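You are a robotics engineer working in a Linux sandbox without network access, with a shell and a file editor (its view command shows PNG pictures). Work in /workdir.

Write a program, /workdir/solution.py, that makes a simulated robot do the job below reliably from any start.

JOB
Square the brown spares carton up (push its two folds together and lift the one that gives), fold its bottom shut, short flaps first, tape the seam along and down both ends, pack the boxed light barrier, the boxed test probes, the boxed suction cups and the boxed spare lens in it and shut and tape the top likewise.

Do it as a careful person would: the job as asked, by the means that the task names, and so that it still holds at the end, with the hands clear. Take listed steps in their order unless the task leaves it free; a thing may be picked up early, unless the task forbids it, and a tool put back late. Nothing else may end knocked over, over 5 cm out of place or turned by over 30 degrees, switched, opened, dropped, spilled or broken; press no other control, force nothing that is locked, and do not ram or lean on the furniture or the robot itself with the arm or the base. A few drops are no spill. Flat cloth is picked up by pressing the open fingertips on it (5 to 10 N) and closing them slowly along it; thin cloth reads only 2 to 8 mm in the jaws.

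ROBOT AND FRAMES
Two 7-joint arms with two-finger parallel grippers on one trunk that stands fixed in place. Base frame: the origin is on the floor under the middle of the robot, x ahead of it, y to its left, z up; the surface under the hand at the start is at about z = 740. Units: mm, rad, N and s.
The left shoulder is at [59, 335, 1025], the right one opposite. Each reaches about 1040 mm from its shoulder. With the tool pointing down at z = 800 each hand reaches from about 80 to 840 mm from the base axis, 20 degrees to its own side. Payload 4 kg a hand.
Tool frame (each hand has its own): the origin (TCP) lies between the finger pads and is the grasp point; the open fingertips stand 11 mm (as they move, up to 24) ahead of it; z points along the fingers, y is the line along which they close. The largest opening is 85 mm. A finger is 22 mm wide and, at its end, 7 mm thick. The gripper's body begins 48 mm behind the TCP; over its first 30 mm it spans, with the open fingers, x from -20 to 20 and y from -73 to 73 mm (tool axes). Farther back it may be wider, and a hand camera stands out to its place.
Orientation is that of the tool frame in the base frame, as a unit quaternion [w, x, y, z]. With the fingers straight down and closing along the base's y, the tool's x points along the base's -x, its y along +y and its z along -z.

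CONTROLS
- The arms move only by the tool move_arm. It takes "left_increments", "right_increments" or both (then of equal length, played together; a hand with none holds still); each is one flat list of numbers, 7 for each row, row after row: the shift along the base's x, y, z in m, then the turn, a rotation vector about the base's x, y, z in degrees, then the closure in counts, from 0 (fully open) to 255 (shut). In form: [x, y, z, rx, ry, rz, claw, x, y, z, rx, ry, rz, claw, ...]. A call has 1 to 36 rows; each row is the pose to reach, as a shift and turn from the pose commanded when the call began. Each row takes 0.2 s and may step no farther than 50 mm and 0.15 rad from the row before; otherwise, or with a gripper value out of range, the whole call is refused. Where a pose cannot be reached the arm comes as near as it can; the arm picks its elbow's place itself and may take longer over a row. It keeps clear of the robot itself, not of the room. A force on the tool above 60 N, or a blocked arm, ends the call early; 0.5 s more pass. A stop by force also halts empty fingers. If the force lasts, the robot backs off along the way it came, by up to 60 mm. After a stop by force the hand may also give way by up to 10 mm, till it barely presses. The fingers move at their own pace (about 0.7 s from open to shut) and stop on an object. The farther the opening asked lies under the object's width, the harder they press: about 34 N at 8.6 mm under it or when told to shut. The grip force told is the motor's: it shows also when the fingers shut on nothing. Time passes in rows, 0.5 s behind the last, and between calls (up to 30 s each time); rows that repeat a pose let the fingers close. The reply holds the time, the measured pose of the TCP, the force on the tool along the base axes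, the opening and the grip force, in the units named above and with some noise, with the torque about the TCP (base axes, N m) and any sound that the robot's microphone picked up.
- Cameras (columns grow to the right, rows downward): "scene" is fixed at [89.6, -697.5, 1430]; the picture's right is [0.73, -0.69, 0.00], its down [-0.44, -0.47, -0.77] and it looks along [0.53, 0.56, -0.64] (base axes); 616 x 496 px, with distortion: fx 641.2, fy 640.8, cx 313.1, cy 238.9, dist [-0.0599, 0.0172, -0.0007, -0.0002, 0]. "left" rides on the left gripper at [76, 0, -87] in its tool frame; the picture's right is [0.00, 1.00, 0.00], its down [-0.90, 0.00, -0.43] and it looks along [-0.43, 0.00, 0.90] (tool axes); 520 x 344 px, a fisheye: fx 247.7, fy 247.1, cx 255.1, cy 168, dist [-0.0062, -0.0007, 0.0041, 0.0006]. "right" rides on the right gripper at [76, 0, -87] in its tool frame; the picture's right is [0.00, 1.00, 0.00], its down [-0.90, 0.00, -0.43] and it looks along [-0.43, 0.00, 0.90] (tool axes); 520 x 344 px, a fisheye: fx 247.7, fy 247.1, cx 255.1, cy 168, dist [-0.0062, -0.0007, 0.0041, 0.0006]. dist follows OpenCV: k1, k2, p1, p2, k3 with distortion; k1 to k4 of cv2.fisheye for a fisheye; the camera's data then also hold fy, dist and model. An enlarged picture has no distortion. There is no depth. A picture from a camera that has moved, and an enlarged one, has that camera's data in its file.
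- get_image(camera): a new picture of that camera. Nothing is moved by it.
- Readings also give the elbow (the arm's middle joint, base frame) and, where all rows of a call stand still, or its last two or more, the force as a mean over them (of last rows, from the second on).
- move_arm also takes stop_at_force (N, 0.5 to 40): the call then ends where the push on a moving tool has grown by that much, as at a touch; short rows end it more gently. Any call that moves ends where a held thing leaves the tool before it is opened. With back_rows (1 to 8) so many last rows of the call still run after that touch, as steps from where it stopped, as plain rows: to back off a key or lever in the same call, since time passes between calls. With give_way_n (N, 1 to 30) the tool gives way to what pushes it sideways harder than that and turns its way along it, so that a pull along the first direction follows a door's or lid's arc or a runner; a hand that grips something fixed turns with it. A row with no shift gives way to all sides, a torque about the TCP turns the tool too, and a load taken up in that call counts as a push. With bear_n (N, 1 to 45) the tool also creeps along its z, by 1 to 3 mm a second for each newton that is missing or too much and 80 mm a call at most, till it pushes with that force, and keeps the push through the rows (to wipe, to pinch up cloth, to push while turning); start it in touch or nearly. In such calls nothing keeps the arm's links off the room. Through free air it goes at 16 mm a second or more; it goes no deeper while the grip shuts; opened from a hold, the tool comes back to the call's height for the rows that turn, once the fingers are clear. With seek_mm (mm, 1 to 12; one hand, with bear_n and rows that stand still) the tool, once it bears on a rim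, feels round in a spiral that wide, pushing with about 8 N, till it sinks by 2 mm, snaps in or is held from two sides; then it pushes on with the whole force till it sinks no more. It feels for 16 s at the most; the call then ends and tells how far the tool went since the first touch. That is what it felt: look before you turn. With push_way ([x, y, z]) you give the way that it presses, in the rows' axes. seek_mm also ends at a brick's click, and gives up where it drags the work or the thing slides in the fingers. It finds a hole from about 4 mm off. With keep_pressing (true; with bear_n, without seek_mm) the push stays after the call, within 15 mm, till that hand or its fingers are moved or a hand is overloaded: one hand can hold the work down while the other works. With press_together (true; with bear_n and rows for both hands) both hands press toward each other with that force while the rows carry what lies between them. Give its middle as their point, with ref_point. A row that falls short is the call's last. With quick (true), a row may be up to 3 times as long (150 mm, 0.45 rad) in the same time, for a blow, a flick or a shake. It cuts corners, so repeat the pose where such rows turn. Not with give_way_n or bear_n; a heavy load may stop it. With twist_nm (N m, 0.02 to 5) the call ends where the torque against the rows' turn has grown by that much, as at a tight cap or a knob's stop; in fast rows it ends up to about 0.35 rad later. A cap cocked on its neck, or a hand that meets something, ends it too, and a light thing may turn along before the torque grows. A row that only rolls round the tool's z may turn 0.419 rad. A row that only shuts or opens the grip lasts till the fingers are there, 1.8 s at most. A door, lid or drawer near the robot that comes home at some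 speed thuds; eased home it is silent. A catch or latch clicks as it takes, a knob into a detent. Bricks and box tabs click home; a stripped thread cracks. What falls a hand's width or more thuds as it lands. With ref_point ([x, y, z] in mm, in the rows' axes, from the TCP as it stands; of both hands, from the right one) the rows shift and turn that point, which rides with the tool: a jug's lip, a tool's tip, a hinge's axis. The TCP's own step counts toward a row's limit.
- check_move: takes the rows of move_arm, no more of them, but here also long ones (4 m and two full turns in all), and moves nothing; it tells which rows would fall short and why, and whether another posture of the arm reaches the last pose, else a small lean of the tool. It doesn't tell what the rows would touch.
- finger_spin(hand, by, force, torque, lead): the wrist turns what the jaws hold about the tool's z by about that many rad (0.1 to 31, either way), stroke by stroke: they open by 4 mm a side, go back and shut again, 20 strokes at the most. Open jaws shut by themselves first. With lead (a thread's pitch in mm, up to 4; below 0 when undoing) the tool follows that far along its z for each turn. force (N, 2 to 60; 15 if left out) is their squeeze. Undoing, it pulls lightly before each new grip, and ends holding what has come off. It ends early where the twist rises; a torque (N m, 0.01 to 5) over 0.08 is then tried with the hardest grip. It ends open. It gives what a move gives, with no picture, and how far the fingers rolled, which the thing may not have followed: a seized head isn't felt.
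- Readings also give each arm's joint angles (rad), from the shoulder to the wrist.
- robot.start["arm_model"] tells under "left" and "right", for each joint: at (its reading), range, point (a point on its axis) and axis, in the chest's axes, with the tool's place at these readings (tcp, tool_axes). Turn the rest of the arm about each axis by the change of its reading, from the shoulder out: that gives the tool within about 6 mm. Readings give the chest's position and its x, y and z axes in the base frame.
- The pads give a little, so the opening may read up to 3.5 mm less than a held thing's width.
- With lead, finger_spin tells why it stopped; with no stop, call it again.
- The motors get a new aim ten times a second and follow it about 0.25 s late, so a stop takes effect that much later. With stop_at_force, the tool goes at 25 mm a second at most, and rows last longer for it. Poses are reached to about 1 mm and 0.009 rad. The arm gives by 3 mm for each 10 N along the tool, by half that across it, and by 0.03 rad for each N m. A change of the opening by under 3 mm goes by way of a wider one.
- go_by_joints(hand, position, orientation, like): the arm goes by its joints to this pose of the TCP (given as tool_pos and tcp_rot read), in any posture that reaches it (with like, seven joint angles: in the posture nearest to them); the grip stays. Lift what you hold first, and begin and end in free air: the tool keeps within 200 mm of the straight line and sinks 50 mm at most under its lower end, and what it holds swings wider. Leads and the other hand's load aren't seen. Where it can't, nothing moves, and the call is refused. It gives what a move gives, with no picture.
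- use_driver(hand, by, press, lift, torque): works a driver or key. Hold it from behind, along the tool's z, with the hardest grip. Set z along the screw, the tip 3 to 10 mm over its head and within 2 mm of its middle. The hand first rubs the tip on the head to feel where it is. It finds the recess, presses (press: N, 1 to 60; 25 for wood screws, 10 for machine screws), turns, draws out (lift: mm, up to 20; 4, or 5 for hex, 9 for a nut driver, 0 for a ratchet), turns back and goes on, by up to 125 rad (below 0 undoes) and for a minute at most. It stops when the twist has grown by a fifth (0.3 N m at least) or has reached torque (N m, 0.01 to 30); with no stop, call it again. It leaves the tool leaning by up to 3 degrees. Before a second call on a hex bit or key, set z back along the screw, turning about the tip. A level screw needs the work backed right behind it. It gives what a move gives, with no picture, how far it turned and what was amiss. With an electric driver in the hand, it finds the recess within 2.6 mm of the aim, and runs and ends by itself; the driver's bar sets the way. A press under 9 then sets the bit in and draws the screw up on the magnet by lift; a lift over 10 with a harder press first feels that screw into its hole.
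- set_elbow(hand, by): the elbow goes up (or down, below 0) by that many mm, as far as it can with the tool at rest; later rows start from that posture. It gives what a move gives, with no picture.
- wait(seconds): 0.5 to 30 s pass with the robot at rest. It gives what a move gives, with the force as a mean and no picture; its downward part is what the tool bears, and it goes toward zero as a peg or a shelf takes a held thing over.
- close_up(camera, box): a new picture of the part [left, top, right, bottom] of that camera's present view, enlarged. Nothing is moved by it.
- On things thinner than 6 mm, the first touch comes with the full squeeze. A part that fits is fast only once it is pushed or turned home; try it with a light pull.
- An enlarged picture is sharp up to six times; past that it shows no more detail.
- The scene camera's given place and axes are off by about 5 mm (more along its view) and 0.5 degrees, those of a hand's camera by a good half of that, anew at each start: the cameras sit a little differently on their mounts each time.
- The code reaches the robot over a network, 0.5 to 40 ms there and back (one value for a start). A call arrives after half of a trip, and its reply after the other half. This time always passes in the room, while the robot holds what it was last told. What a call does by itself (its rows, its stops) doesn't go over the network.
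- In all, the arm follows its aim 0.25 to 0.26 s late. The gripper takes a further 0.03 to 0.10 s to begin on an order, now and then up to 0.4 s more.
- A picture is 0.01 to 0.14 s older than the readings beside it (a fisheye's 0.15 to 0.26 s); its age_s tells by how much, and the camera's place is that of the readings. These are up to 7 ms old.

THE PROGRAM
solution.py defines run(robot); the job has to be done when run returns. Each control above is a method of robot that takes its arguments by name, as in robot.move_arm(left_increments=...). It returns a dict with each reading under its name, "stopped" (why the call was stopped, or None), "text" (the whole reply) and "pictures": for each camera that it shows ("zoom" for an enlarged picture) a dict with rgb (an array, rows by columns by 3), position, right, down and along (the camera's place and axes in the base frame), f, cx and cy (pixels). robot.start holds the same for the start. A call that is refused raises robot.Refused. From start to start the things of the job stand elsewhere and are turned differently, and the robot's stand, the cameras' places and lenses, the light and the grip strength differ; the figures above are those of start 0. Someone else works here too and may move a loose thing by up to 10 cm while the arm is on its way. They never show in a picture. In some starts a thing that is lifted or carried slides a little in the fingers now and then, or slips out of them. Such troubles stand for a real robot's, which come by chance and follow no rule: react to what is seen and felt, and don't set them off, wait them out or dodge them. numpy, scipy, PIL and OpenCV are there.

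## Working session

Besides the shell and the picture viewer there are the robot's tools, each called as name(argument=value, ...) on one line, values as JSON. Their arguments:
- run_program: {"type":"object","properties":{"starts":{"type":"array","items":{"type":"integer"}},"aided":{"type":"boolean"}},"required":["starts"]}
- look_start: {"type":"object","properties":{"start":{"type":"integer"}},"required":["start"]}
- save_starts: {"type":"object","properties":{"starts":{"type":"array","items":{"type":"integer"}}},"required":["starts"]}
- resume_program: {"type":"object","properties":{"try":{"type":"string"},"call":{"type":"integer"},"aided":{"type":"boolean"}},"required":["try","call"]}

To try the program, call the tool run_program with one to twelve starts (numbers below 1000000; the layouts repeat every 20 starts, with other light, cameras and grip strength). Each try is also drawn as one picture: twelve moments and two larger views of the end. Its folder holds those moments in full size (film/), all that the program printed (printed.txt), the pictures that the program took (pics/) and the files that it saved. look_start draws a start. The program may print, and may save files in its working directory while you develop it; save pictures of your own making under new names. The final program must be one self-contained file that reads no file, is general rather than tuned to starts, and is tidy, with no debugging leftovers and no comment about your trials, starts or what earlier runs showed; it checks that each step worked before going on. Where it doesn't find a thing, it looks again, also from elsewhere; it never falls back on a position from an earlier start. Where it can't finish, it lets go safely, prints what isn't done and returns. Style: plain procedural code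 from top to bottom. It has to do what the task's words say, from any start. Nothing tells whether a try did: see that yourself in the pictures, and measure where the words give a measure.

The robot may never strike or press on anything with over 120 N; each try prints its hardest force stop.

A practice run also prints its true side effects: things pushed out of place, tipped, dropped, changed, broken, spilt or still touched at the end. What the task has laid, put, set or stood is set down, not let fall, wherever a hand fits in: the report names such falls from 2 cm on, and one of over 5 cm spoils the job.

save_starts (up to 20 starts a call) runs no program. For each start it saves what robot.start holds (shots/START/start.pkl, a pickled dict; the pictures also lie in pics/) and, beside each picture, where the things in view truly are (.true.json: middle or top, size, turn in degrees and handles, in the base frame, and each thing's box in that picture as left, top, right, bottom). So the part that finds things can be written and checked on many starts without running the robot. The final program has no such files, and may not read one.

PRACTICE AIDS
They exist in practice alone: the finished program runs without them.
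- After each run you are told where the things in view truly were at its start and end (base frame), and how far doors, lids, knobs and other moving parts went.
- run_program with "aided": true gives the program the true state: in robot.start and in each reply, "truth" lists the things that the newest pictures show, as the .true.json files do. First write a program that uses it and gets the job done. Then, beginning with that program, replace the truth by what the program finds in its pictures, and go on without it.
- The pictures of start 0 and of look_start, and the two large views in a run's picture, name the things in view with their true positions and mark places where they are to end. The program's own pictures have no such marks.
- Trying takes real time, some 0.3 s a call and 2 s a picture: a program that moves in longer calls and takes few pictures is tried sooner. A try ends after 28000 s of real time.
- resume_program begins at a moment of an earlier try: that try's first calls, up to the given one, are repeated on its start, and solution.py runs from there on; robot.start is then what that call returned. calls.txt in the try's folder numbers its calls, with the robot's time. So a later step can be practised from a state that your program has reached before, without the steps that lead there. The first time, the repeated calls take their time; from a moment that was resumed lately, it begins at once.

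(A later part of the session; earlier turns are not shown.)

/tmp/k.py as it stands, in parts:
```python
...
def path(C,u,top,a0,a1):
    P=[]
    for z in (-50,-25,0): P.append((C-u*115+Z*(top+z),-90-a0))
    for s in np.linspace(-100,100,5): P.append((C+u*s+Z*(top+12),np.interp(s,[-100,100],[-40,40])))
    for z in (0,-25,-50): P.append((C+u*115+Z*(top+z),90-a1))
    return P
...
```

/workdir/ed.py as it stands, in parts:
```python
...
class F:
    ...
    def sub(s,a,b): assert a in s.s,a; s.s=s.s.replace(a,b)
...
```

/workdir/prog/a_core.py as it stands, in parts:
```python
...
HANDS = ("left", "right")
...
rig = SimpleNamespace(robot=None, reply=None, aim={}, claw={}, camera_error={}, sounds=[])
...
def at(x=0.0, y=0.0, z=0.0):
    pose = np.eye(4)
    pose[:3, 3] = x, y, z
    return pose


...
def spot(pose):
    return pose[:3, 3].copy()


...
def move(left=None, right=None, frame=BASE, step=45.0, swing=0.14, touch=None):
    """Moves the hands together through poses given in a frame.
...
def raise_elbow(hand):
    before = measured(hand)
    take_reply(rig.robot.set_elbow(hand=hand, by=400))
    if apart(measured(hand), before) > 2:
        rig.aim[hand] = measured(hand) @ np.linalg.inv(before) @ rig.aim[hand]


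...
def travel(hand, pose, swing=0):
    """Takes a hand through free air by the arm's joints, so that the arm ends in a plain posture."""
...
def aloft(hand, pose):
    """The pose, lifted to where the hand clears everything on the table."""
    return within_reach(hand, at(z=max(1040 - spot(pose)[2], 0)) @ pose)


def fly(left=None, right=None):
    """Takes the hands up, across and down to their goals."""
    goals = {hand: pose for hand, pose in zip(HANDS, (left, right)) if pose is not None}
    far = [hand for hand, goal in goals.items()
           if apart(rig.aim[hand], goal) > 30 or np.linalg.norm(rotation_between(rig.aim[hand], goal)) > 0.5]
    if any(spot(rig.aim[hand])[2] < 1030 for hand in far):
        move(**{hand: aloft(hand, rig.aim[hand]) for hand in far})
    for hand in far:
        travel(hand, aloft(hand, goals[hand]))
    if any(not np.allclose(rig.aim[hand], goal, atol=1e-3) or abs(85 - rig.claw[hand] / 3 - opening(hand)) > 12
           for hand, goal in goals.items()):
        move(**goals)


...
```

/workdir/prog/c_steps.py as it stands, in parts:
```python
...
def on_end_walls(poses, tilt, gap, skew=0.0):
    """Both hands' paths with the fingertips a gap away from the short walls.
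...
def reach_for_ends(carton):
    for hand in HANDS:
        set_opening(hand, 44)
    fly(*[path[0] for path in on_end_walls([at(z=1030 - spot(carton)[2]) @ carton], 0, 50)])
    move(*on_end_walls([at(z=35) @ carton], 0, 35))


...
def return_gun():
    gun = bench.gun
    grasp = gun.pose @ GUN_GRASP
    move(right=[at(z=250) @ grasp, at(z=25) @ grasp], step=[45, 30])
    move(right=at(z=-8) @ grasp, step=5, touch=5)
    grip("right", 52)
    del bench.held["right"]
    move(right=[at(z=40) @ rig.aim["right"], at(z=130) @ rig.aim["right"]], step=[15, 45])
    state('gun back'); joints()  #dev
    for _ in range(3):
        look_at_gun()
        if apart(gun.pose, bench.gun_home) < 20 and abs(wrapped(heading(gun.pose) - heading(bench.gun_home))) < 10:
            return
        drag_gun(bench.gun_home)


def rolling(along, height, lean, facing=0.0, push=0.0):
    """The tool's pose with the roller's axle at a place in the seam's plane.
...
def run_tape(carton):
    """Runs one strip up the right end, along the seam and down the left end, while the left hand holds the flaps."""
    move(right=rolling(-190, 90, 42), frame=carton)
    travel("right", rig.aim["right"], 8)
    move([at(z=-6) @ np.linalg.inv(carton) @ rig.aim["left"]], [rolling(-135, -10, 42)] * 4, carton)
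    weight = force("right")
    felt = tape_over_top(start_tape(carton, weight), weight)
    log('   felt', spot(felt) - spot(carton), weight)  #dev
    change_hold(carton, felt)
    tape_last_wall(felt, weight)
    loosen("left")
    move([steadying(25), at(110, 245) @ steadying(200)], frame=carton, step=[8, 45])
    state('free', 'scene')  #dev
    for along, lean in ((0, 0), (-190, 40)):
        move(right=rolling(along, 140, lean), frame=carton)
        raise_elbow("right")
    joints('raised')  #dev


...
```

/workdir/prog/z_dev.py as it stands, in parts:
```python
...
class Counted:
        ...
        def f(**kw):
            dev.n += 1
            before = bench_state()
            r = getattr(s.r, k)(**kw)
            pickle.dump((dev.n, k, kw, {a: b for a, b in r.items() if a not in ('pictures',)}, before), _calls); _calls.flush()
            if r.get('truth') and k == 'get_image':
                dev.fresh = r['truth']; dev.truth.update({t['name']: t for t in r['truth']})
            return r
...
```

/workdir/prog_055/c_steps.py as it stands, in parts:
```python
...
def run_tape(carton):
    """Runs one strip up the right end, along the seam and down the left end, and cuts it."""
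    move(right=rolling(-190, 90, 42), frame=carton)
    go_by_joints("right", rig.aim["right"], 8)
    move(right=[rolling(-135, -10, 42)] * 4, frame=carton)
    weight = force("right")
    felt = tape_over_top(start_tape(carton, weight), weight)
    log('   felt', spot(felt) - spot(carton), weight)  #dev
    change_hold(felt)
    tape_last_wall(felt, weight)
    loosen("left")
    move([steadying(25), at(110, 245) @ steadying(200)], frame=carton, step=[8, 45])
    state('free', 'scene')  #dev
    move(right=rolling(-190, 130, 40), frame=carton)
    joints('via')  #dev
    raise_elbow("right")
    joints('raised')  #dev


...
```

```bash
cd /workdir; cat mock.py; cat kin.py; cat sum.sh res.sh mk.sh; nproc; free -g
```

```text
# kinematic smoke test: no physics, things are where the truth files say
import os,sys,json,glob,pickle,numpy as np
os.makedirs('/tmp/mock',exist_ok=True); os.chdir('/tmp/mock')
exec(open('/workdir/solution.py').read()); exec(open('/workdir/fk.py').read())
def caller():
    import inspect
    return [f.function for f in inspect.stack() if f.function not in('caller','go_by_joints','move_arm','f','send_rows','move','travel','fly','move_one','go_to_look','locate','roll','grip','press')][0]
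class Mock:
    class Refused(Exception): pass
    def __init__(s,st):
        s.start=pickle.load(open(f'/workdir/shots/{st}/start.pkl','rb')); s.start['text']=''; s.r=dict(s.start); s.pose={}; s.t=0; s.warn=set()
        rig.reply=s.start
        for h in HANDS: s.pose[h]=measured(h)
    def reply(s,stop=None):
        s.r=dict(s.r,stopped=stop,text='heard: rip',clock=s.t)
        for h,sg in zip(HANDS,(1,-1)):
            x,y,z,w=Rotation.from_matrix(s.pose[h][:3,:3]).as_quat(); s.r[h+'_tcp_rot']=[w,x,y,z]; s.r[h+'_tool_pos']=spot(s.pose[h]); s.r[h+'_wrist_force']=[0,10*sg,9]; s.r[h+'_elbow']=forward_kinematics(h,s.r[h+'_joint angles'])[1][3]
        return s.r
    def move_arm(s,stop_at_force=None,**k):
        import inspect
        for h in HANDS:
            if h+'_increments' not in k: continue
            rows=np.reshape(k[h+'_increments'],(-1,7)); assert len(rows)<=36; last=s.pose[h]; P=[]
            for r in rows:
                p=at(*(spot(s.pose[h])+r[:3]*1000))@rotated(Rotation.from_rotvec(np.radians(r[3:6])).as_matrix()@s.pose[h][:3,:3]); P.append(p)
                rv=rotation_between(last,p); assert apart(last,p)<=50.01 and (np.linalg.norm(rv)<=.1501 or abs(rv@p[:3,2])>.999*np.linalg.norm(rv) and np.linalg.norm(rv)<.419),(apart(last,p),rv)
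                d=np.linalg.norm(from_shoulder(h,p)); last=p
                if wrist_bend(h,p)>111: s.warn.add((h,'J6',[f.function for f in inspect.stack() if f.function not in('move_arm','f','send_rows','move','travel','fly','move_one','go_to_look','locate')][0]))
                if not 250<d<730: s.warn.add((h,'far' if d>500 else 'near',[f.function for f in inspect.stack() if f.function not in('move_arm','f','send_rows','move','travel','fly','move_one')][0]))
            a0=rig.aim[h]; keep=rig.reply; q=np.array(s.r[h+'_joint angles']); fn=[f.function for f in inspect.stack() if f.function not in('move_arm','f','send_rows','move','travel','fly','move_one','go_to_look','locate','roll','grip','press')][0]
            for p in P:
                rig.reply={h+'_joint angles':q}; q=joints_after(h,[p]); rig.aim[h]=p; d=np.degrees(q)
                for j in (0,2,4,6):
                    if abs(d[j])>170: s.warn.add((h,'J%d'%(j+1),fn))
                if abs(d[1])>110: s.warn.add((h,'J2',fn))
                if abs(d[5])>115 or d[5]<-5: s.warn.add((h,'J6' if d[5]>0 else 'J6-',fn))
            rig.aim[h]=a0; rig.reply=keep
            if os.environ.get('V') and h in os.environ['V']: print(fn,h[0],np.degrees(q).round().astype(int))
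            s.r[h+'_joint angles']=q; s.pose[h]=last; s.r[h+'_grip_width']=85-rows[-1,6]/3
        s.t+=.2*len(rows)+.5
        return s.reply('stopped in row %d: the force changed by as much as was asked'%len(rows) if stop_at_force and len(rows)<36 and rows[-1,2]<0 and 'take_box' not in [f.function for f in inspect.stack()] else None)
    def wait(s,seconds): s.t+=seconds; return s.reply()
    def set_elbow(s,hand,by):
        s.t+=2; q=np.array(s.r[hand+'_joint angles'])
        for _ in range(60*(by>0)):
            T,P,A=forward_kinematics(hand,q); J=np.r_[np.cross(A,spot(T)-P).T/300,A.T]; n=np.linalg.svd(J)[2][-1]; g=np.cross(A[:3],P[3]-P[:3])[:,2]@n[:3]
            way=unit(P[5]-P[1]); up=unit(Z-way*way[2]); e=P[3]-P[1]
            if abs(np.degrees(np.arctan2(e@np.cross(up,way),e@up)))<15: break
            q+=n*np.clip(g/300,-.08,.08)+np.linalg.pinv(J)@np.r_[(spot(s.pose[hand])-spot(T))/300,rotation_between(T,s.pose[hand])]
        s.r[hand+'_joint angles']=q; return s.reply()
    def go_by_joints(s,hand,position,orientation,like):
        fn=caller(); q0=np.array(s.r[hand+'_joint angles']); a=at(*position)@rotated(Rotation.from_quat([*orientation[1:],orientation[0]]).as_matrix())
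        s.r[hand+'_joint angles']=np.array(like,float); rig.reply=s.r; keep=rig.aim[hand]; rig.aim[hand]=forward_kinematics(hand,like)[0]; q1=joints_after(hand,[a]); rig.aim[hand]=keep
        T=[forward_kinematics(hand,q0+(q1-q0)*u)[0] for u in np.linspace(0,1,15)]; low=[placed(t,np.r_[HAND_OUTLINE,[(0,50,20),(0,-50,20)]])[:,2].min() for t in T]
        A,B=spot(T[0]),spot(T[-1]); dev_=max(np.linalg.norm(spot(t)-A-(B-A)*np.clip((spot(t)-A)@(B-A)/max((B-A)@(B-A),1e-6),0,1)) for t in T); sink=min(A[2],B[2])-min(spot(t)[2] for t in T)
        if sink>25 or dev_>120: s.warn.add((hand,'path sink %d low %d dev %d'%(sink,min(low),dev_),fn))
        if (np.abs(q1)>JOINT_LIMITS+.05).any(): s.warn.add((hand,'limit %s'%np.degrees(q1).round().astype(int),fn))
        if os.environ.get('V') and hand in os.environ['V']: print(fn,hand[0],'JOINTS',np.degrees(q1).round().astype(int),'dq %.0f sink %.0f dev %.0f'%(np.degrees(np.abs(q1-q0).max()),sink,dev_))
        s.t+=.7+np.degrees(np.abs(q1-q0).max())/20; s.r[hand+'_joint angles']=q1; s.pose[hand]=a; return s.reply()
    def get_image(s,camera): return s.start
_snap={}
def snapshot(hand):
    if hand not in _snap: _snap[hand]=view_of(hand,rig.robot.start['pictures'][hand])
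    return _snap[hand]
def refit(view,thing): return True
def holds_box(box): return True
def holds_gun(): return True
def share_of(*a): return 1.0
def press(*a): return BASE
def dev_ends(m): pass
def calibrate(h,t):
    for camera, gaze in ((-Y, -Z), (Y, -Z), (Y, (0, -0.6, -1))): locate(h, t, lambda pose: eye(spot(pose) + 40*Z, 240, camera, gaze))
def seek(views,thing):
    n={'tape gun':'red tape gun','carton':'brown spares carton'}.get(thing.name,thing.name)
    t=T.get(n) or {'tape gun':dict(centre=[439,T.get('brown spares carton',{'centre':[0,-250]})['centre'][1]-350],yaw=10),'carton':dict(centre=[521,-283],yaw=-153)}[thing.name]
    thing.pose=at(*t['centre'][:2],TABLE)@turn(Z,t['yaw']+90*('carton' in n or 'lens' in n))@at(0,-70*('carton' in n),0)
_pp=plan_places
def plan_places():
    bench.free=filled([block(500,1200,0,spot(bench.gun.pose)[0]-15,-150)]); _pp()
for st in map(int,sys.argv[1:]):
    T={}
    for f in glob.glob(f'/workdir/shots/{st}/pics/*.true.json'):
        for t in json.load(open(f))['things']: T[t['name']]=t
    m=Mock(st); dev.n=0; run(m); print(st,'t%.0f #%d'%(m.t,dev.n),'; '.join(' '.join((w[0][0],)+w[1:]) for w in sorted(m.warn) if w[1]!='J6-'))
exec(open('/workdir/u.py').read()); exec(open('/workdir/prog/c_steps.py').read()); exec(open('/workdir/fk.py').read())
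np.set_printoptions(precision=1,suppress=True,linewidth=200)
def setq(h,q):
    T,P,A=forward_kinematics(h,q); x,y,z,w=Rotation.from_matrix(T[:3,:3]).as_quat()
    rig.reply=dict(rig.reply or {},**{h+'_joint angles':q,h+'_elbow':P[3],h+'_tcp_rot':[w,x,y,z],h+'_tool_pos':spot(T)}); rig.aim[h]=T
def show(h,tag):
    P=forward_kinematics(h,rig.reply[h+'_joint angles'])[1]
    print('   %-8s'%tag,np.degrees(rig.reply[h+'_joint angles']).round().astype(int),'sw %.0f'%elbow_swing(h),'elbow',P[3].round(),'wrist',P[5].round())
def walk(h,P,tag=None):
    Q=[]
    for p in P:
        for row in rows_between(rig.aim,{h:p},45,.14):
            setq(h,joints_after(h,[row[h]])); Q.append(np.r_[np.degrees(rig.reply[h+'_joint angles']),elbow_swing(h)])
    if tag: show(h,tag)
    return np.array(Q)
def lift(h,tag=None,lim=15):
    q=np.array(rig.reply[h+'_joint angles']); T0=rig.aim[h]
    for _ in range(90):
        T,P,A=forward_kinematics(h,q); J=np.r_[np.cross(A,spot(T)-P).T/300,A.T]; n=np.linalg.svd(J)[2][-1]; g=np.cross(A[:3],P[3]-P[:3])[:,2]@n[:3]
        way=unit(P[5]-P[1]); up=unit(Z-way*way[2]); e=P[3]-P[1]
        if abs(np.degrees(np.arctan2(e@np.cross(up,way),e@up)))<lim: break
        q+=n*np.clip(g/300,-.08,.08)+np.linalg.pinv(J)@np.r_[(spot(T0)-spot(T))/300,rotation_between(T,T0)]
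    setq(h,q)
    if tag: show(h,tag)
#!/bin/bash
# usage: [R=run] [S=start] [T=tail] [G=grep] sum.sh : logs without the routine lines
cd /workdir; n=${R:+$(printf %03d $R)}; n=${n:-$(ls runs | tail -1 | cut -c1-3)}
for d in $(ls -d runs/${n}_start${S:-*}); do
echo "=== $d $(date +%T) $(tail -1 $d/calls.txt)"
grep -vE "q9.00|as much as was asked|^   (print|room|press|calibrated|touch)|^(pressed|gripped|put down|squeezed|down|pinched|near|shut|alone) |fit .* q(0.[7-9]|1.0)" $d/log.txt | grep -E "${G:-.}" | tail -n ${T:-200} | sed -E 's/ +/ /g; s/\[ /[/g; s/approached as far as the arm can: //; s/\(1 is at the shoulder\)//; s/the commanded pose is now the measured one//; s/([0-9])\.[0-9]([] ])/\1\2/g; s/([0-9])\.([] ])/\1\2/g' | cut -c1-${W:-170}
grep -v "^The carton" $d/printed.txt | tail -n 1 | cut -c1-150
done
#!/bin/bash
# usage: [R=run] [S=start] [T=tail] [G=grep] res.sh [npics cols scale] : logs of a run (default the last)
cd /workdir; n=${R:+$(printf %03d $R)}; n=${n:-$(ls runs | tail -1 | cut -c1-3)}
for d in $(ls -d runs/${n}_start${S:-*}); do
echo "=== $d $(date +%T) $(tail -1 $d/calls.txt)"; cat $d/log.txt 2>/dev/null | grep -E "${G:-.}" | tail -n ${T:-200} | sed -E 's/ +/ /g; s/\[ /[/g' | cut -c1-${W:-200}; tail -n 1 $d/printed.txt | cut -c1-300
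done
[ -n "$1" ] && ./mont.py v/a.png ${2:-3} ${3:-0.8} $(ls $d/pics/*.png | tail -$1)
true
#!/bin/bash
# usage: mk.sh file...   -> concatenates prog/ files into solution.py
cd /workdir/prog; cat "$@" > ../solution.py; python3 -m py_compile ../solution.py
2
               total        used        free      shared  buff/cache   available
Mem:               3           0           3           0           0           3
Swap:              0           0           0
```

```bash
cd /workdir; cat > /tmp/e1.py <<'EOF'
from ed import F
with F('prog/a_core.py') as f:
    f.sub('''def fly(left=None, right=None):
    """Takes the hands up, across and down to their goals."""
''','''def fly(left=None, right=None, swing=(0, 0)):
    """Takes the hands up, across and down to their goals, with each elbow swung outward by an angle."""
''')
    f.sub('''        travel(hand, aloft(hand, goals[hand]))
''','''        travel(hand, aloft(hand, goals[hand]), swing[HANDS.index(hand)])
''')
with F('prog/c_steps.py') as f:
    f.sub('''    fly(*[path[0] for path in on_end_walls([at(z=1030 - spot(carton)[2]) @ carton], 0, 50)])
''','''    fly(*[path[0] for path in on_end_walls([at(z=1030 - spot(carton)[2]) @ carton], 0, 50)], swing=(-18, -3))
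''')
    f.sub('''    move(right=rolling(-190, 90, 42), frame=carton)
    travel("right", rig.aim["right"], 8)
''','''    travel("right", carton @ rolling(-190, 90, 42), 8)
''')
    f.sub('''    for along, lean in ((0, 0), (-190, 40)):
        move(right=rolling(along, 140, lean), frame=carton)
        raise_elbow("right")
''','''    move(right=rolling(-190, 130, 40), frame=carton)
    raise_elbow("right")
''')
    f.sub('''    move(right=[at(z=250) @ grasp, at(z=25) @ grasp], step=[45, 30])
''','''    travel("right", at(z=250) @ grasp)
    move(right=at(z=25) @ grasp, step=30)
''')
EOF
python3 /tmp/e1.py 2>&1 || (cp /tmp/e1.py . && python3 e1.py; rm e1.py); ./mk.sh a_core.py b_vision.py c_steps.py z_dev.py; time python3 mock.py 0 4 13 14 9 17 19 2>&1 | cut -c1-900
```

```text
The carton is packed, shut and taped.
0 t818 #323 l path sink 30 low 1064 dev 50 park; l path sink 35 low 927 dev 45 change_hold; r path sink 29 low 985 dev 36 look_at_gun
The carton is packed, shut and taped.
4 t780 #302 l J7 put_box_down; l J7 release_box; l J7 take_box; l path sink 30 low 1064 dev 50 park; l path sink 31 low 986 dev 38 take_box; l path sink 34 low 927 dev 45 change_hold; r path sink 29 low 986 dev 36 look_at_gun
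The carton is packed, shut and taped.
13 t889 #345 l path sink 29 low 1064 dev 58 park; l path sink 40 low 919 dev 51 change_hold; r path sink 30 low 985 dev 38 look_at_gun
The carton is packed, shut and taped.
14 t893 #345 l near carry; l path sink 32 low 1060 dev 61 park; l path sink 40 low 919 dev 52 change_hold; r path sink 30 low 985 dev 37 look_at_gun
The carton is packed, shut and taped.
9 t837 #330 l path sink 27 low 988 dev 39 lower_into_carton; l path sink 30 low 1064 dev 50 park; l path sink 33 low 928 dev 43 change_hold; r path sink 28 low 1076 dev 30 survey; r path sink 28 low 984 dev 31 look_at_gun
The carton is packed, shut and taped.
17 t836 #319 l path sink 27 low 988 dev 31 lower_into_carton; l path sink 30 low 1064 dev 50 park; l path sink 35 low 927 dev 45 change_hold; r path sink 30 low 985 dev 37 look_at_gun
The carton is packed, shut and taped.
19 t895 #353 l path sink 30 low 1064 dev 50 park; l path sink 33 low 982 dev 42 slide; l path sink 35 low 927 dev 45 change_hold; r path sink 30 low 985 dev 36 look_at_gun
real	0m29.086s
user	0m28.874s
sys	0m0.276s
```

run_program(starts=[9,17,19,41], aided=true)

```text
start 9: the program ran to its end; ended at 486 s after 228 calls; force stops 0; side effects: sp carton back bottom is still touched; sp carton front bottom is still touched; sp gun is still touched; picture: runs/056_start9/film.png
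truly, at the start (base frame, mm): boxed light barrier middle [602.0, 5.0, 756.0], turned -57.0 degrees; brown spares carton inside top [500.0, -239.0, 813.0], turned -153.0 degrees; boxed test probes middle [471.0, -65.0, 753.0], turned 56.0 degrees; boxed suction cups middle [295.0, -51.0, 757.0], turned -84.0 degrees; boxed spare lens middle [503.0, 29.0, 760.0], turned -64.0 degrees; brown spares carton back top flap middle [435.0, -419.0, 751.0], turned to 0.0 degrees (shut 90.0, open 0.0); cream tape roll middle [330.0, 210.0, 764.0], turned -90.0 degrees; brown spares carton back wall middle [396.0, -342.0, 751.0], turned to 178.0 degrees (shut 90.0, open 0.0); cream tape roll middle [600.0, 200.0, 764.0], turned -90.0 degrees; brown spares carton front top flap middle [560.0, -355.0, 742.0], turned to 0.0 degrees (shut 90.0, open 0.0); red tape gun middle [439.0, -616.0, 769.0], turned 10.0 degrees; brown spares carton left top flap middle [585.0, -338.0, 748.0], turned to 0.0 degrees (shut 90.0, open 0.0); brown spares carton left wall middle [547.0, -265.0, 748.0], turned to 2.0 degrees (shut 90.0, open 0.0); brown spares carton back bottom flap middle [357.0, -265.0, 751.0], turned to 0.0 degrees (shut 90.0, open 0.0); brown spares carton right bottom flap middle [332.0, -283.0, 744.0], turned to -0.0 degrees (shut 90.0, open 0.0); brown spares carton left bottom flap middle [510.0, -192.0, 748.0], turned to 0.0 degrees (shut 90.0, open 0.0)
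truly, at the end (base frame, mm): brown spares carton middle [412.0, -232.0, 861.0], turned -63.0 degrees; boxed light barrier middle [615.0, 48.0, 756.0], turned -57.0 degrees; brown spares carton inside top [476.0, -199.0, 906.0], turned -63.0 degrees; boxed test probes middle [380.0, 41.0, 753.0], turned 56.0 degrees; boxed suction cups middle [288.0, 62.0, 757.0], turned -106.0 degrees; boxed spare lens middle [537.0, 117.0, 760.0], turned -64.0 degrees; brown spares carton left bottom flap middle [445.0, -143.0, 908.0], turned to 89.9 degrees (shut 90.0, open 0.0); brown spares carton left wall middle [430.0, -111.0, 861.0], turned to 87.7 degrees (shut 90.0, open 0.0); brown spares carton front bottom flap middle [444.0, -216.0, 912.0], turned to 90.3 degrees (shut 90.0, open 0.0); red tape gun middle [588.0, -450.0, 933.0], turned 104.0 degrees; brown spares carton back bottom flap middle [510.0, -187.0, 912.0], turned to 90.3 degrees (shut 90.0, open 0.0); brown spares carton back wall middle [542.0, -171.0, 861.0], turned to 92.3 degrees (shut 90.0, open 0.0); brown spares carton right bottom flap middle [508.0, -260.0, 908.0], turned to 89.9 degrees (shut 90.0, open 0.0); brown spares carton left top flap middle [430.0, -111.0, 779.0], turned to 0.0 degrees (shut 90.0, open 0.0); brown spares carton front top flap middle [412.0, -232.0, 775.0], turned to -0.6 degrees (shut 90.0, open 0.0); brown spares carton back top flap middle [541.0, -171.0, 775.0], turned to 1.8 degrees (shut 90.0, open 0.0)
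truly, parts that move: brown spares carton back top flap turns from 90 (shut) to 0 (open) degrees: 0 at the start, -0.2 to 3.6 on the way, 1.8 at the end; brown spares carton back wall turns from 90 (shut) to 0 (open) degrees: 178 at the start, 83 to 178 on the way, 92.3 at the end; brown spares carton front top flap turns from 90 (shut) to 0 (open) degrees: 0 at the start, -3.2 to 1.5 on the way, -0.6 at the end; brown spares carton left top flap turns from 90 (shut) to 0 (open) degrees: 0 at the start, 0 to 0 on the way, 0 at the end; brown spares carton left wall turns from 90 (shut) to 0 (open) degrees: 2 at the start, 2 to 97 on the way, 87.7 at the end; brown spares carton back bottom flap turns from 90 (shut) to 0 (open) degrees: 0 at the start, -0.2 to 90.3 on the way, 90.3 at the end; brown spares carton right bottom flap turns from 90 (shut) to 0 (open) degrees: -0 at the start, -0.1 to 93.3 on the way, 89.9 at the end; brown spares carton left bottom flap turns from 90 (shut) to 0 (open) degrees: 0 at the start, 0 to 94.5 on the way, 89.9 at the end
Stopped: the tape does not stick. Not done: tape the bottom, turn the carton over, pack the boxes, fold the top shut, tape the top.

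start 17: the program ran to its end; ended at 548 s after 228 calls; force stops 1, the hardest at 63 N; side effects: sp carton right is still touched; sp carton left is still touched; sp carton left top is still touched; sp carton right top is still touched; picture: runs/056_start17/film.png
truly, at the start (base frame, mm): brown spares carton middle [403.0, -125.0, 742.0], turned -143.0 degrees; boxed light barrier middle [304.0, 77.0, 756.0], turned -78.0 degrees; brown spares carton inside top [375.0, -89.0, 813.0], turned -143.0 degrees; boxed test probes middle [512.0, 52.0, 753.0], turned -174.0 degrees; boxed suction cups middle [228.0, -34.0, 757.0], turned -14.0 degrees; boxed spare lens middle [518.0, 165.0, 760.0], turned 122.0 degrees; brown spares carton front top flap middle [455.0, -193.0, 742.0], turned to 0.0 degrees (shut 90.0, open 0.0); brown spares carton back top flap middle [344.0, -278.0, 751.0], turned to 0.0 degrees (shut 90.0, open 0.0); brown spares carton left top flap middle [477.0, -172.0, 748.0], turned to 0.0 degrees (shut 90.0, open 0.0); red tape gun middle [389.0, -516.0, 769.0], turned 10.0 degrees; cream tape roll middle [550.0, 300.0, 764.0], turned -90.0 degrees; brown spares carton left wall middle [426.0, -107.0, 748.0], turned to 2.0 degrees (shut 90.0, open 0.0); brown spares carton back wall middle [291.0, -210.0, 751.0], turned to 178.0 degrees (shut 90.0, open 0.0); leaflet middle [745.0, -113.0, 873.0], turned -90.0 degrees; black antistatic tote middle [750.0, 220.0, 767.0], turned -85.0 degrees; brown spares carton left bottom flap middle [376.0, -41.0, 748.0], turned to 0.0 degrees (shut 90.0, open 0.0)
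truly, at the end (base frame, mm): brown spares carton middle [457.0, -189.0, 742.0], turned -90.0 degrees; boxed light barrier middle [304.0, 77.0, 756.0], turned -78.0 degrees; brown spares carton inside top [413.0, -188.0, 813.0], turned -90.0 degrees; boxed test probes middle [561.0, 79.0, 753.0], turned -174.0 degrees; boxed suction cups middle [228.0, -34.0, 757.0], turned -14.0 degrees; brown spares carton left top flap middle [540.0, -90.0, 814.0], turned to 1.5 degrees (shut 90.0, open 0.0); brown spares carton right top flap middle [539.0, -292.0, 813.0], turned to 1.2 degrees (shut 90.0, open 0.0); brown spares carton right wall middle [457.0, -292.0, 814.0], turned to 88.3 degrees (shut 90.0, open 0.0); brown spares carton left wall middle [458.0, -89.0, 814.0], turned to 88.3 degrees (shut 90.0, open 0.0); brown spares carton left bottom flap middle [411.0, -124.0, 813.0], turned to 89.8 degrees (shut 90.0, open 0.0); brown spares carton back top flap middle [544.0, -193.0, 885.0], turned to 1.2 degrees (shut 90.0, open 0.0); brown spares carton back wall middle [457.0, -193.0, 885.0], turned to 91.7 degrees (shut 90.0, open 0.0); brown spares carton back bottom flap middle [407.0, -192.0, 850.0], turned to 90.1 degrees (shut 90.0, open 0.0); brown spares carton front top flap middle [544.0, -189.0, 742.0], turned to 0.9 degrees (shut 90.0, open 0.0); brown spares carton front bottom flap middle [407.0, -188.0, 777.0], turned to 90.2 degrees (shut 90.0, open 0.0); red tape gun middle [392.0, -520.0, 769.0], turned 15.0 degrees
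truly, parts that move: brown spares carton front top flap turns from 90 (shut) to 0 (open) degrees: 0 at the start, -3 to 1.4 on the way, 0.9 at the end; brown spares carton back top flap turns from 90 (shut) to 0 (open) degrees: 0 at the start, -0.3 to 3.2 on the way, 1.2 at the end; brown spares carton left top flap turns from 90 (shut) to 0 (open) degrees: 0 at the start, 0 to 5.5 on the way, 1.5 at the end; brown spares carton left wall turns from 90 (shut) to 0 (open) degrees: 2 at the start, 2 to 96.7 on the way, 88.3 at the end; brown spares carton back wall turns from 90 (shut) to 0 (open) degrees: 178 at the start, 83.3 to 178 on the way, 91.7 at the end; brown spares carton left bottom flap turns from 90 (shut) to 0 (open) degrees: 0 at the start, 0 to 93.7 on the way, 89.8 at the end; brown spares carton right bottom flap turns from 90 (shut) to 0 (open) degrees: -0 at the start, -0 to 92.5 on the way, 89.8 at the end; brown spares carton back bottom flap turns from 90 (shut) to 0 (open) degrees: 0 at the start, 0 to 90.4 on the way, 90.1 at the end
Stopped: stopped in row 24 (right hand): the force on the tool passed its limit at 63 N (the readings are from after the stop); the commanded pose is now the measured one. Not done: turn the carton over, pack the boxes, fold the top shut, tape the top.

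start 19: the program ran to its end; ended at 857 s after 377 calls; force stops 0; side effects: sp carton back top is still touched; sp carton front top is still touched; sp gun is still touched; picture: runs/056_start19/film.png
truly, at the start (base frame, mm): brown spares carton middle [588.0, -124.0, 742.0], turned 148.0 degrees; boxed light barrier middle [399.0, 197.0, 756.0], turned -107.0 degrees; brown spares carton inside top [612.0, -87.0, 813.0], turned 148.0 degrees; boxed test probes middle [391.0, 84.0, 753.0], turned -133.0 degrees; boxed suction cups middle [490.0, 196.0, 757.0], turned 59.0 degrees; boxed spare lens middle [583.0, 267.0, 760.0], turned 47.0 degrees; brown spares carton front top flap middle [542.0, -197.0, 742.0], turned to 0.0 degrees (shut 90.0, open 0.0); brown spares carton left top flap middle [570.0, -210.0, 748.0], turned to 0.0 degrees (shut 90.0, open 0.0); brown spares carton left wall middle [614.0, -140.0, 748.0], turned to 2.0 degrees (shut 90.0, open 0.0); brown spares carton back top flap middle [424.0, -122.0, 751.0], turned to 0.0 degrees (shut 90.0, open 0.0); brown spares carton back wall middle [470.0, -49.0, 751.0], turned to 178.0 degrees (shut 90.0, open 0.0); brown spares carton right top flap middle [401.0, -102.0, 744.0], turned to -0.0 degrees (shut 90.0, open 0.0); brown spares carton right wall middle [445.0, -33.0, 744.0], turned to 2.0 degrees (shut 90.0, open 0.0); brown spares carton left bottom flap middle [658.0, -71.0, 748.0], turned to 0.0 degrees (shut 90.0, open 0.0); brown spares carton front bottom flap middle [635.0, -51.0, 742.0], turned to 0.0 degrees (shut 90.0, open 0.0); brown spares carton back bottom flap middle [517.0, 24.0, 751.0], turned to 0.0 degrees (shut 90.0, open 0.0)
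truly, at the end (base frame, mm): brown spares carton middle [523.0, -169.0, 792.0], turned -81.0 degrees; boxed suction cups middle [460.0, -228.0, 796.0], turned -80.0 degrees; brown spares carton left top flap middle [443.0, -117.0, 839.0], turned to 90.0 degrees (shut 90.0, open 0.0); brown spares carton left wall middle [436.0, -82.0, 792.0], turned to 88.5 degrees (shut 90.0, open 0.0); brown spares carton front top flap middle [488.0, -175.0, 843.0], turned to 90.3 degrees (shut 90.0, open 0.0); brown spares carton back top flap middle [417.0, -190.0, 843.0], turned to 90.3 degrees (shut 90.0, open 0.0); red tape gun middle [499.0, -450.0, 866.0], turned 94.0 degrees; brown spares carton back wall middle [382.0, -196.0, 792.0], turned to 91.5 degrees (shut 90.0, open 0.0); brown spares carton right top flap middle [463.0, -248.0, 839.0], turned to 90.0 degrees (shut 90.0, open 0.0); brown spares carton right bottom flap middle [463.0, -248.0, 745.0], turned to 89.7 degrees (shut 90.0, open 0.0); brown spares carton right wall middle [469.0, -283.0, 792.0], turned to 88.5 degrees (shut 90.0, open 0.0); brown tape roll middle [680.0, -660.0, 764.0], turned -90.0 degrees; leaflet middle [873.0, -197.0, 873.0], turned -92.0 degrees; price list book middle [900.0, -580.0, 748.0], turned -85.0 degrees
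truly, parts that move: brown spares carton front top flap turns from 90 (shut) to 0 (open) degrees: 0 at the start, -4.2 to 90.3 on the way, 90.3 at the end; brown spares carton left top flap turns from 90 (shut) to 0 (open) degrees: 0 at the start, 0 to 91.5 on the way, 90 at the end; brown spares carton left wall turns from 90 (shut) to 0 (open) degrees: 2 at the start, 2 to 96.2 on the way, 88.5 at the end; brown spares carton back top flap turns from 90 (shut) to 0 (open) degrees: 0 at the start, -1.1 to 90.3 on the way, 90.3 at the end; brown spares carton back wall turns from 90 (shut) to 0 (open) degrees: 178 at the start, 83.8 to 178 on the way, 91.5 at the end; brown spares carton right top flap turns from 90 (shut) to 0 (open) degrees: -0 at the start, -0 to 91.5 on the way, 90 at the end; brown spares carton right wall turns from 90 (shut) to 0 (open) degrees: 2 at the start, 2 to 96.2 on the way, 88.5 at the end; brown spares carton left bottom flap turns from 90 (shut) to 0 (open) degrees: 0 at the start, 0 to 94.7 on the way, 89.7 at the end
Stopped: the tape does not stick. Not done: tape the top.

start 41: the program ran to its end; ended at 808 s after 375 calls; force stops 0; side effects: sp carton back top is still touched; sp carton front top is still touched; sp gun is still touched; picture: runs/056_start41/film.png
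truly, at the start (base frame, mm): brown spares carton middle [406.0, -206.0, 742.0], turned -74.0 degrees; boxed light barrier middle [523.0, 175.0, 756.0], turned 17.0 degrees; brown spares carton inside top [363.0, -218.0, 813.0], turned -74.0 degrees; boxed test probes middle [375.0, -1.0, 753.0], turned 136.0 degrees; boxed suction cups middle [492.0, 66.0, 757.0], turned 0.0 degrees; boxed spare lens middle [488.0, -38.0, 760.0], turned -153.0 degrees; brown spares carton back wall middle [444.0, -341.0, 751.0], turned to 178.0 degrees (shut 90.0, open 0.0); brown spares carton back top flap middle [527.0, -317.0, 751.0], turned to 0.0 degrees (shut 90.0, open 0.0); brown spares carton right wall middle [453.0, -370.0, 744.0], turned to 2.0 degrees (shut 90.0, open 0.0); brown spares carton back bottom flap middle [361.0, -364.0, 751.0], turned to 0.0 degrees (shut 90.0, open 0.0); cream tape roll middle [380.0, 260.0, 764.0], turned -90.0 degrees; brown spares carton right top flap middle [532.0, -347.0, 744.0], turned to -0.0 degrees (shut 90.0, open 0.0); brown spares carton right bottom flap middle [373.0, -392.0, 744.0], turned to -0.0 degrees (shut 90.0, open 0.0); brown spares carton left wall middle [398.0, -177.0, 748.0], turned to 2.0 degrees (shut 90.0, open 0.0); brown spares carton front top flap middle [489.0, -182.0, 742.0], turned to 0.0 degrees (shut 90.0, open 0.0); brown spares carton left top flap middle [477.0, -155.0, 748.0], turned to 0.0 degrees (shut 90.0, open 0.0)
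truly, at the end (base frame, mm): brown spares carton middle [527.0, -169.0, 792.0], turned -82.0 degrees; boxed suction cups middle [464.0, -230.0, 796.0], turned -83.0 degrees; brown spares carton left top flap middle [448.0, -114.0, 839.0], turned to 90.0 degrees (shut 90.0, open 0.0); brown spares carton left wall middle [442.0, -79.0, 792.0], turned to 88.4 degrees (shut 90.0, open 0.0); brown spares carton back top flap middle [421.0, -187.0, 843.0], turned to 90.3 degrees (shut 90.0, open 0.0); brown spares carton front top flap middle [492.0, -173.0, 843.0], turned to 90.3 degrees (shut 90.0, open 0.0); red tape gun middle [495.0, -449.0, 863.0], turned 97.0 degrees; brown spares carton back wall middle [385.0, -192.0, 792.0], turned to 91.6 degrees (shut 90.0, open 0.0); brown spares carton right top flap middle [465.0, -246.0, 839.0], turned to 90.0 degrees (shut 90.0, open 0.0); brown spares carton right bottom flap middle [465.0, -246.0, 745.0], turned to 89.7 degrees (shut 90.0, open 0.0); brown spares carton right wall middle [470.0, -281.0, 792.0], turned to 88.4 degrees (shut 90.0, open 0.0); brown tape roll middle [630.0, -760.0, 764.0], turned -90.0 degrees; leaflet middle [815.0, -334.0, 873.0], turned -87.0 degrees; cream tape roll middle [380.0, 260.0, 764.0], turned -90.0 degrees; cream tape roll middle [650.0, 250.0, 764.0], turned -90.0 degrees; price list book middle [850.0, -680.0, 748.0], turned -85.0 degrees
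truly, parts that move: brown spares carton back wall turns from 90 (shut) to 0 (open) degrees: 178 at the start, 82.2 to 178 on the way, 91.6 at the end; brown spares carton back top flap turns from 90 (shut) to 0 (open) degrees: 0 at the start, -1 to 90.3 on the way, 90.3 at the end; brown spares carton right wall turns from 90 (shut) to 0 (open) degrees: 2 at the start, 2 to 97.8 on the way, 88.4 at the end; brown spares carton back bottom flap turns from 90 (shut) to 0 (open) degrees: 0 at the start, 0 to 90.4 on the way, 90 at the end; brown spares carton right top flap turns from 90 (shut) to 0 (open) degrees: -0 at the start, -0 to 90 on the way, 90 at the end; brown spares carton right bottom flap turns from 90 (shut) to 0 (open) degrees: -0 at the start, -0 to 92.8 on the way, 89.7 at the end; brown spares carton left wall turns from 90 (shut) to 0 (open) degrees: 2 at the start, 2 to 97.8 on the way, 88.4 at the end; brown spares carton front top flap turns from 90 (shut) to 0 (open) degrees: 0 at the start, -3.4 to 90.3 on the way, 90.3 at the end
Stopped: the tape does not stick. Not done: tape the top.
```

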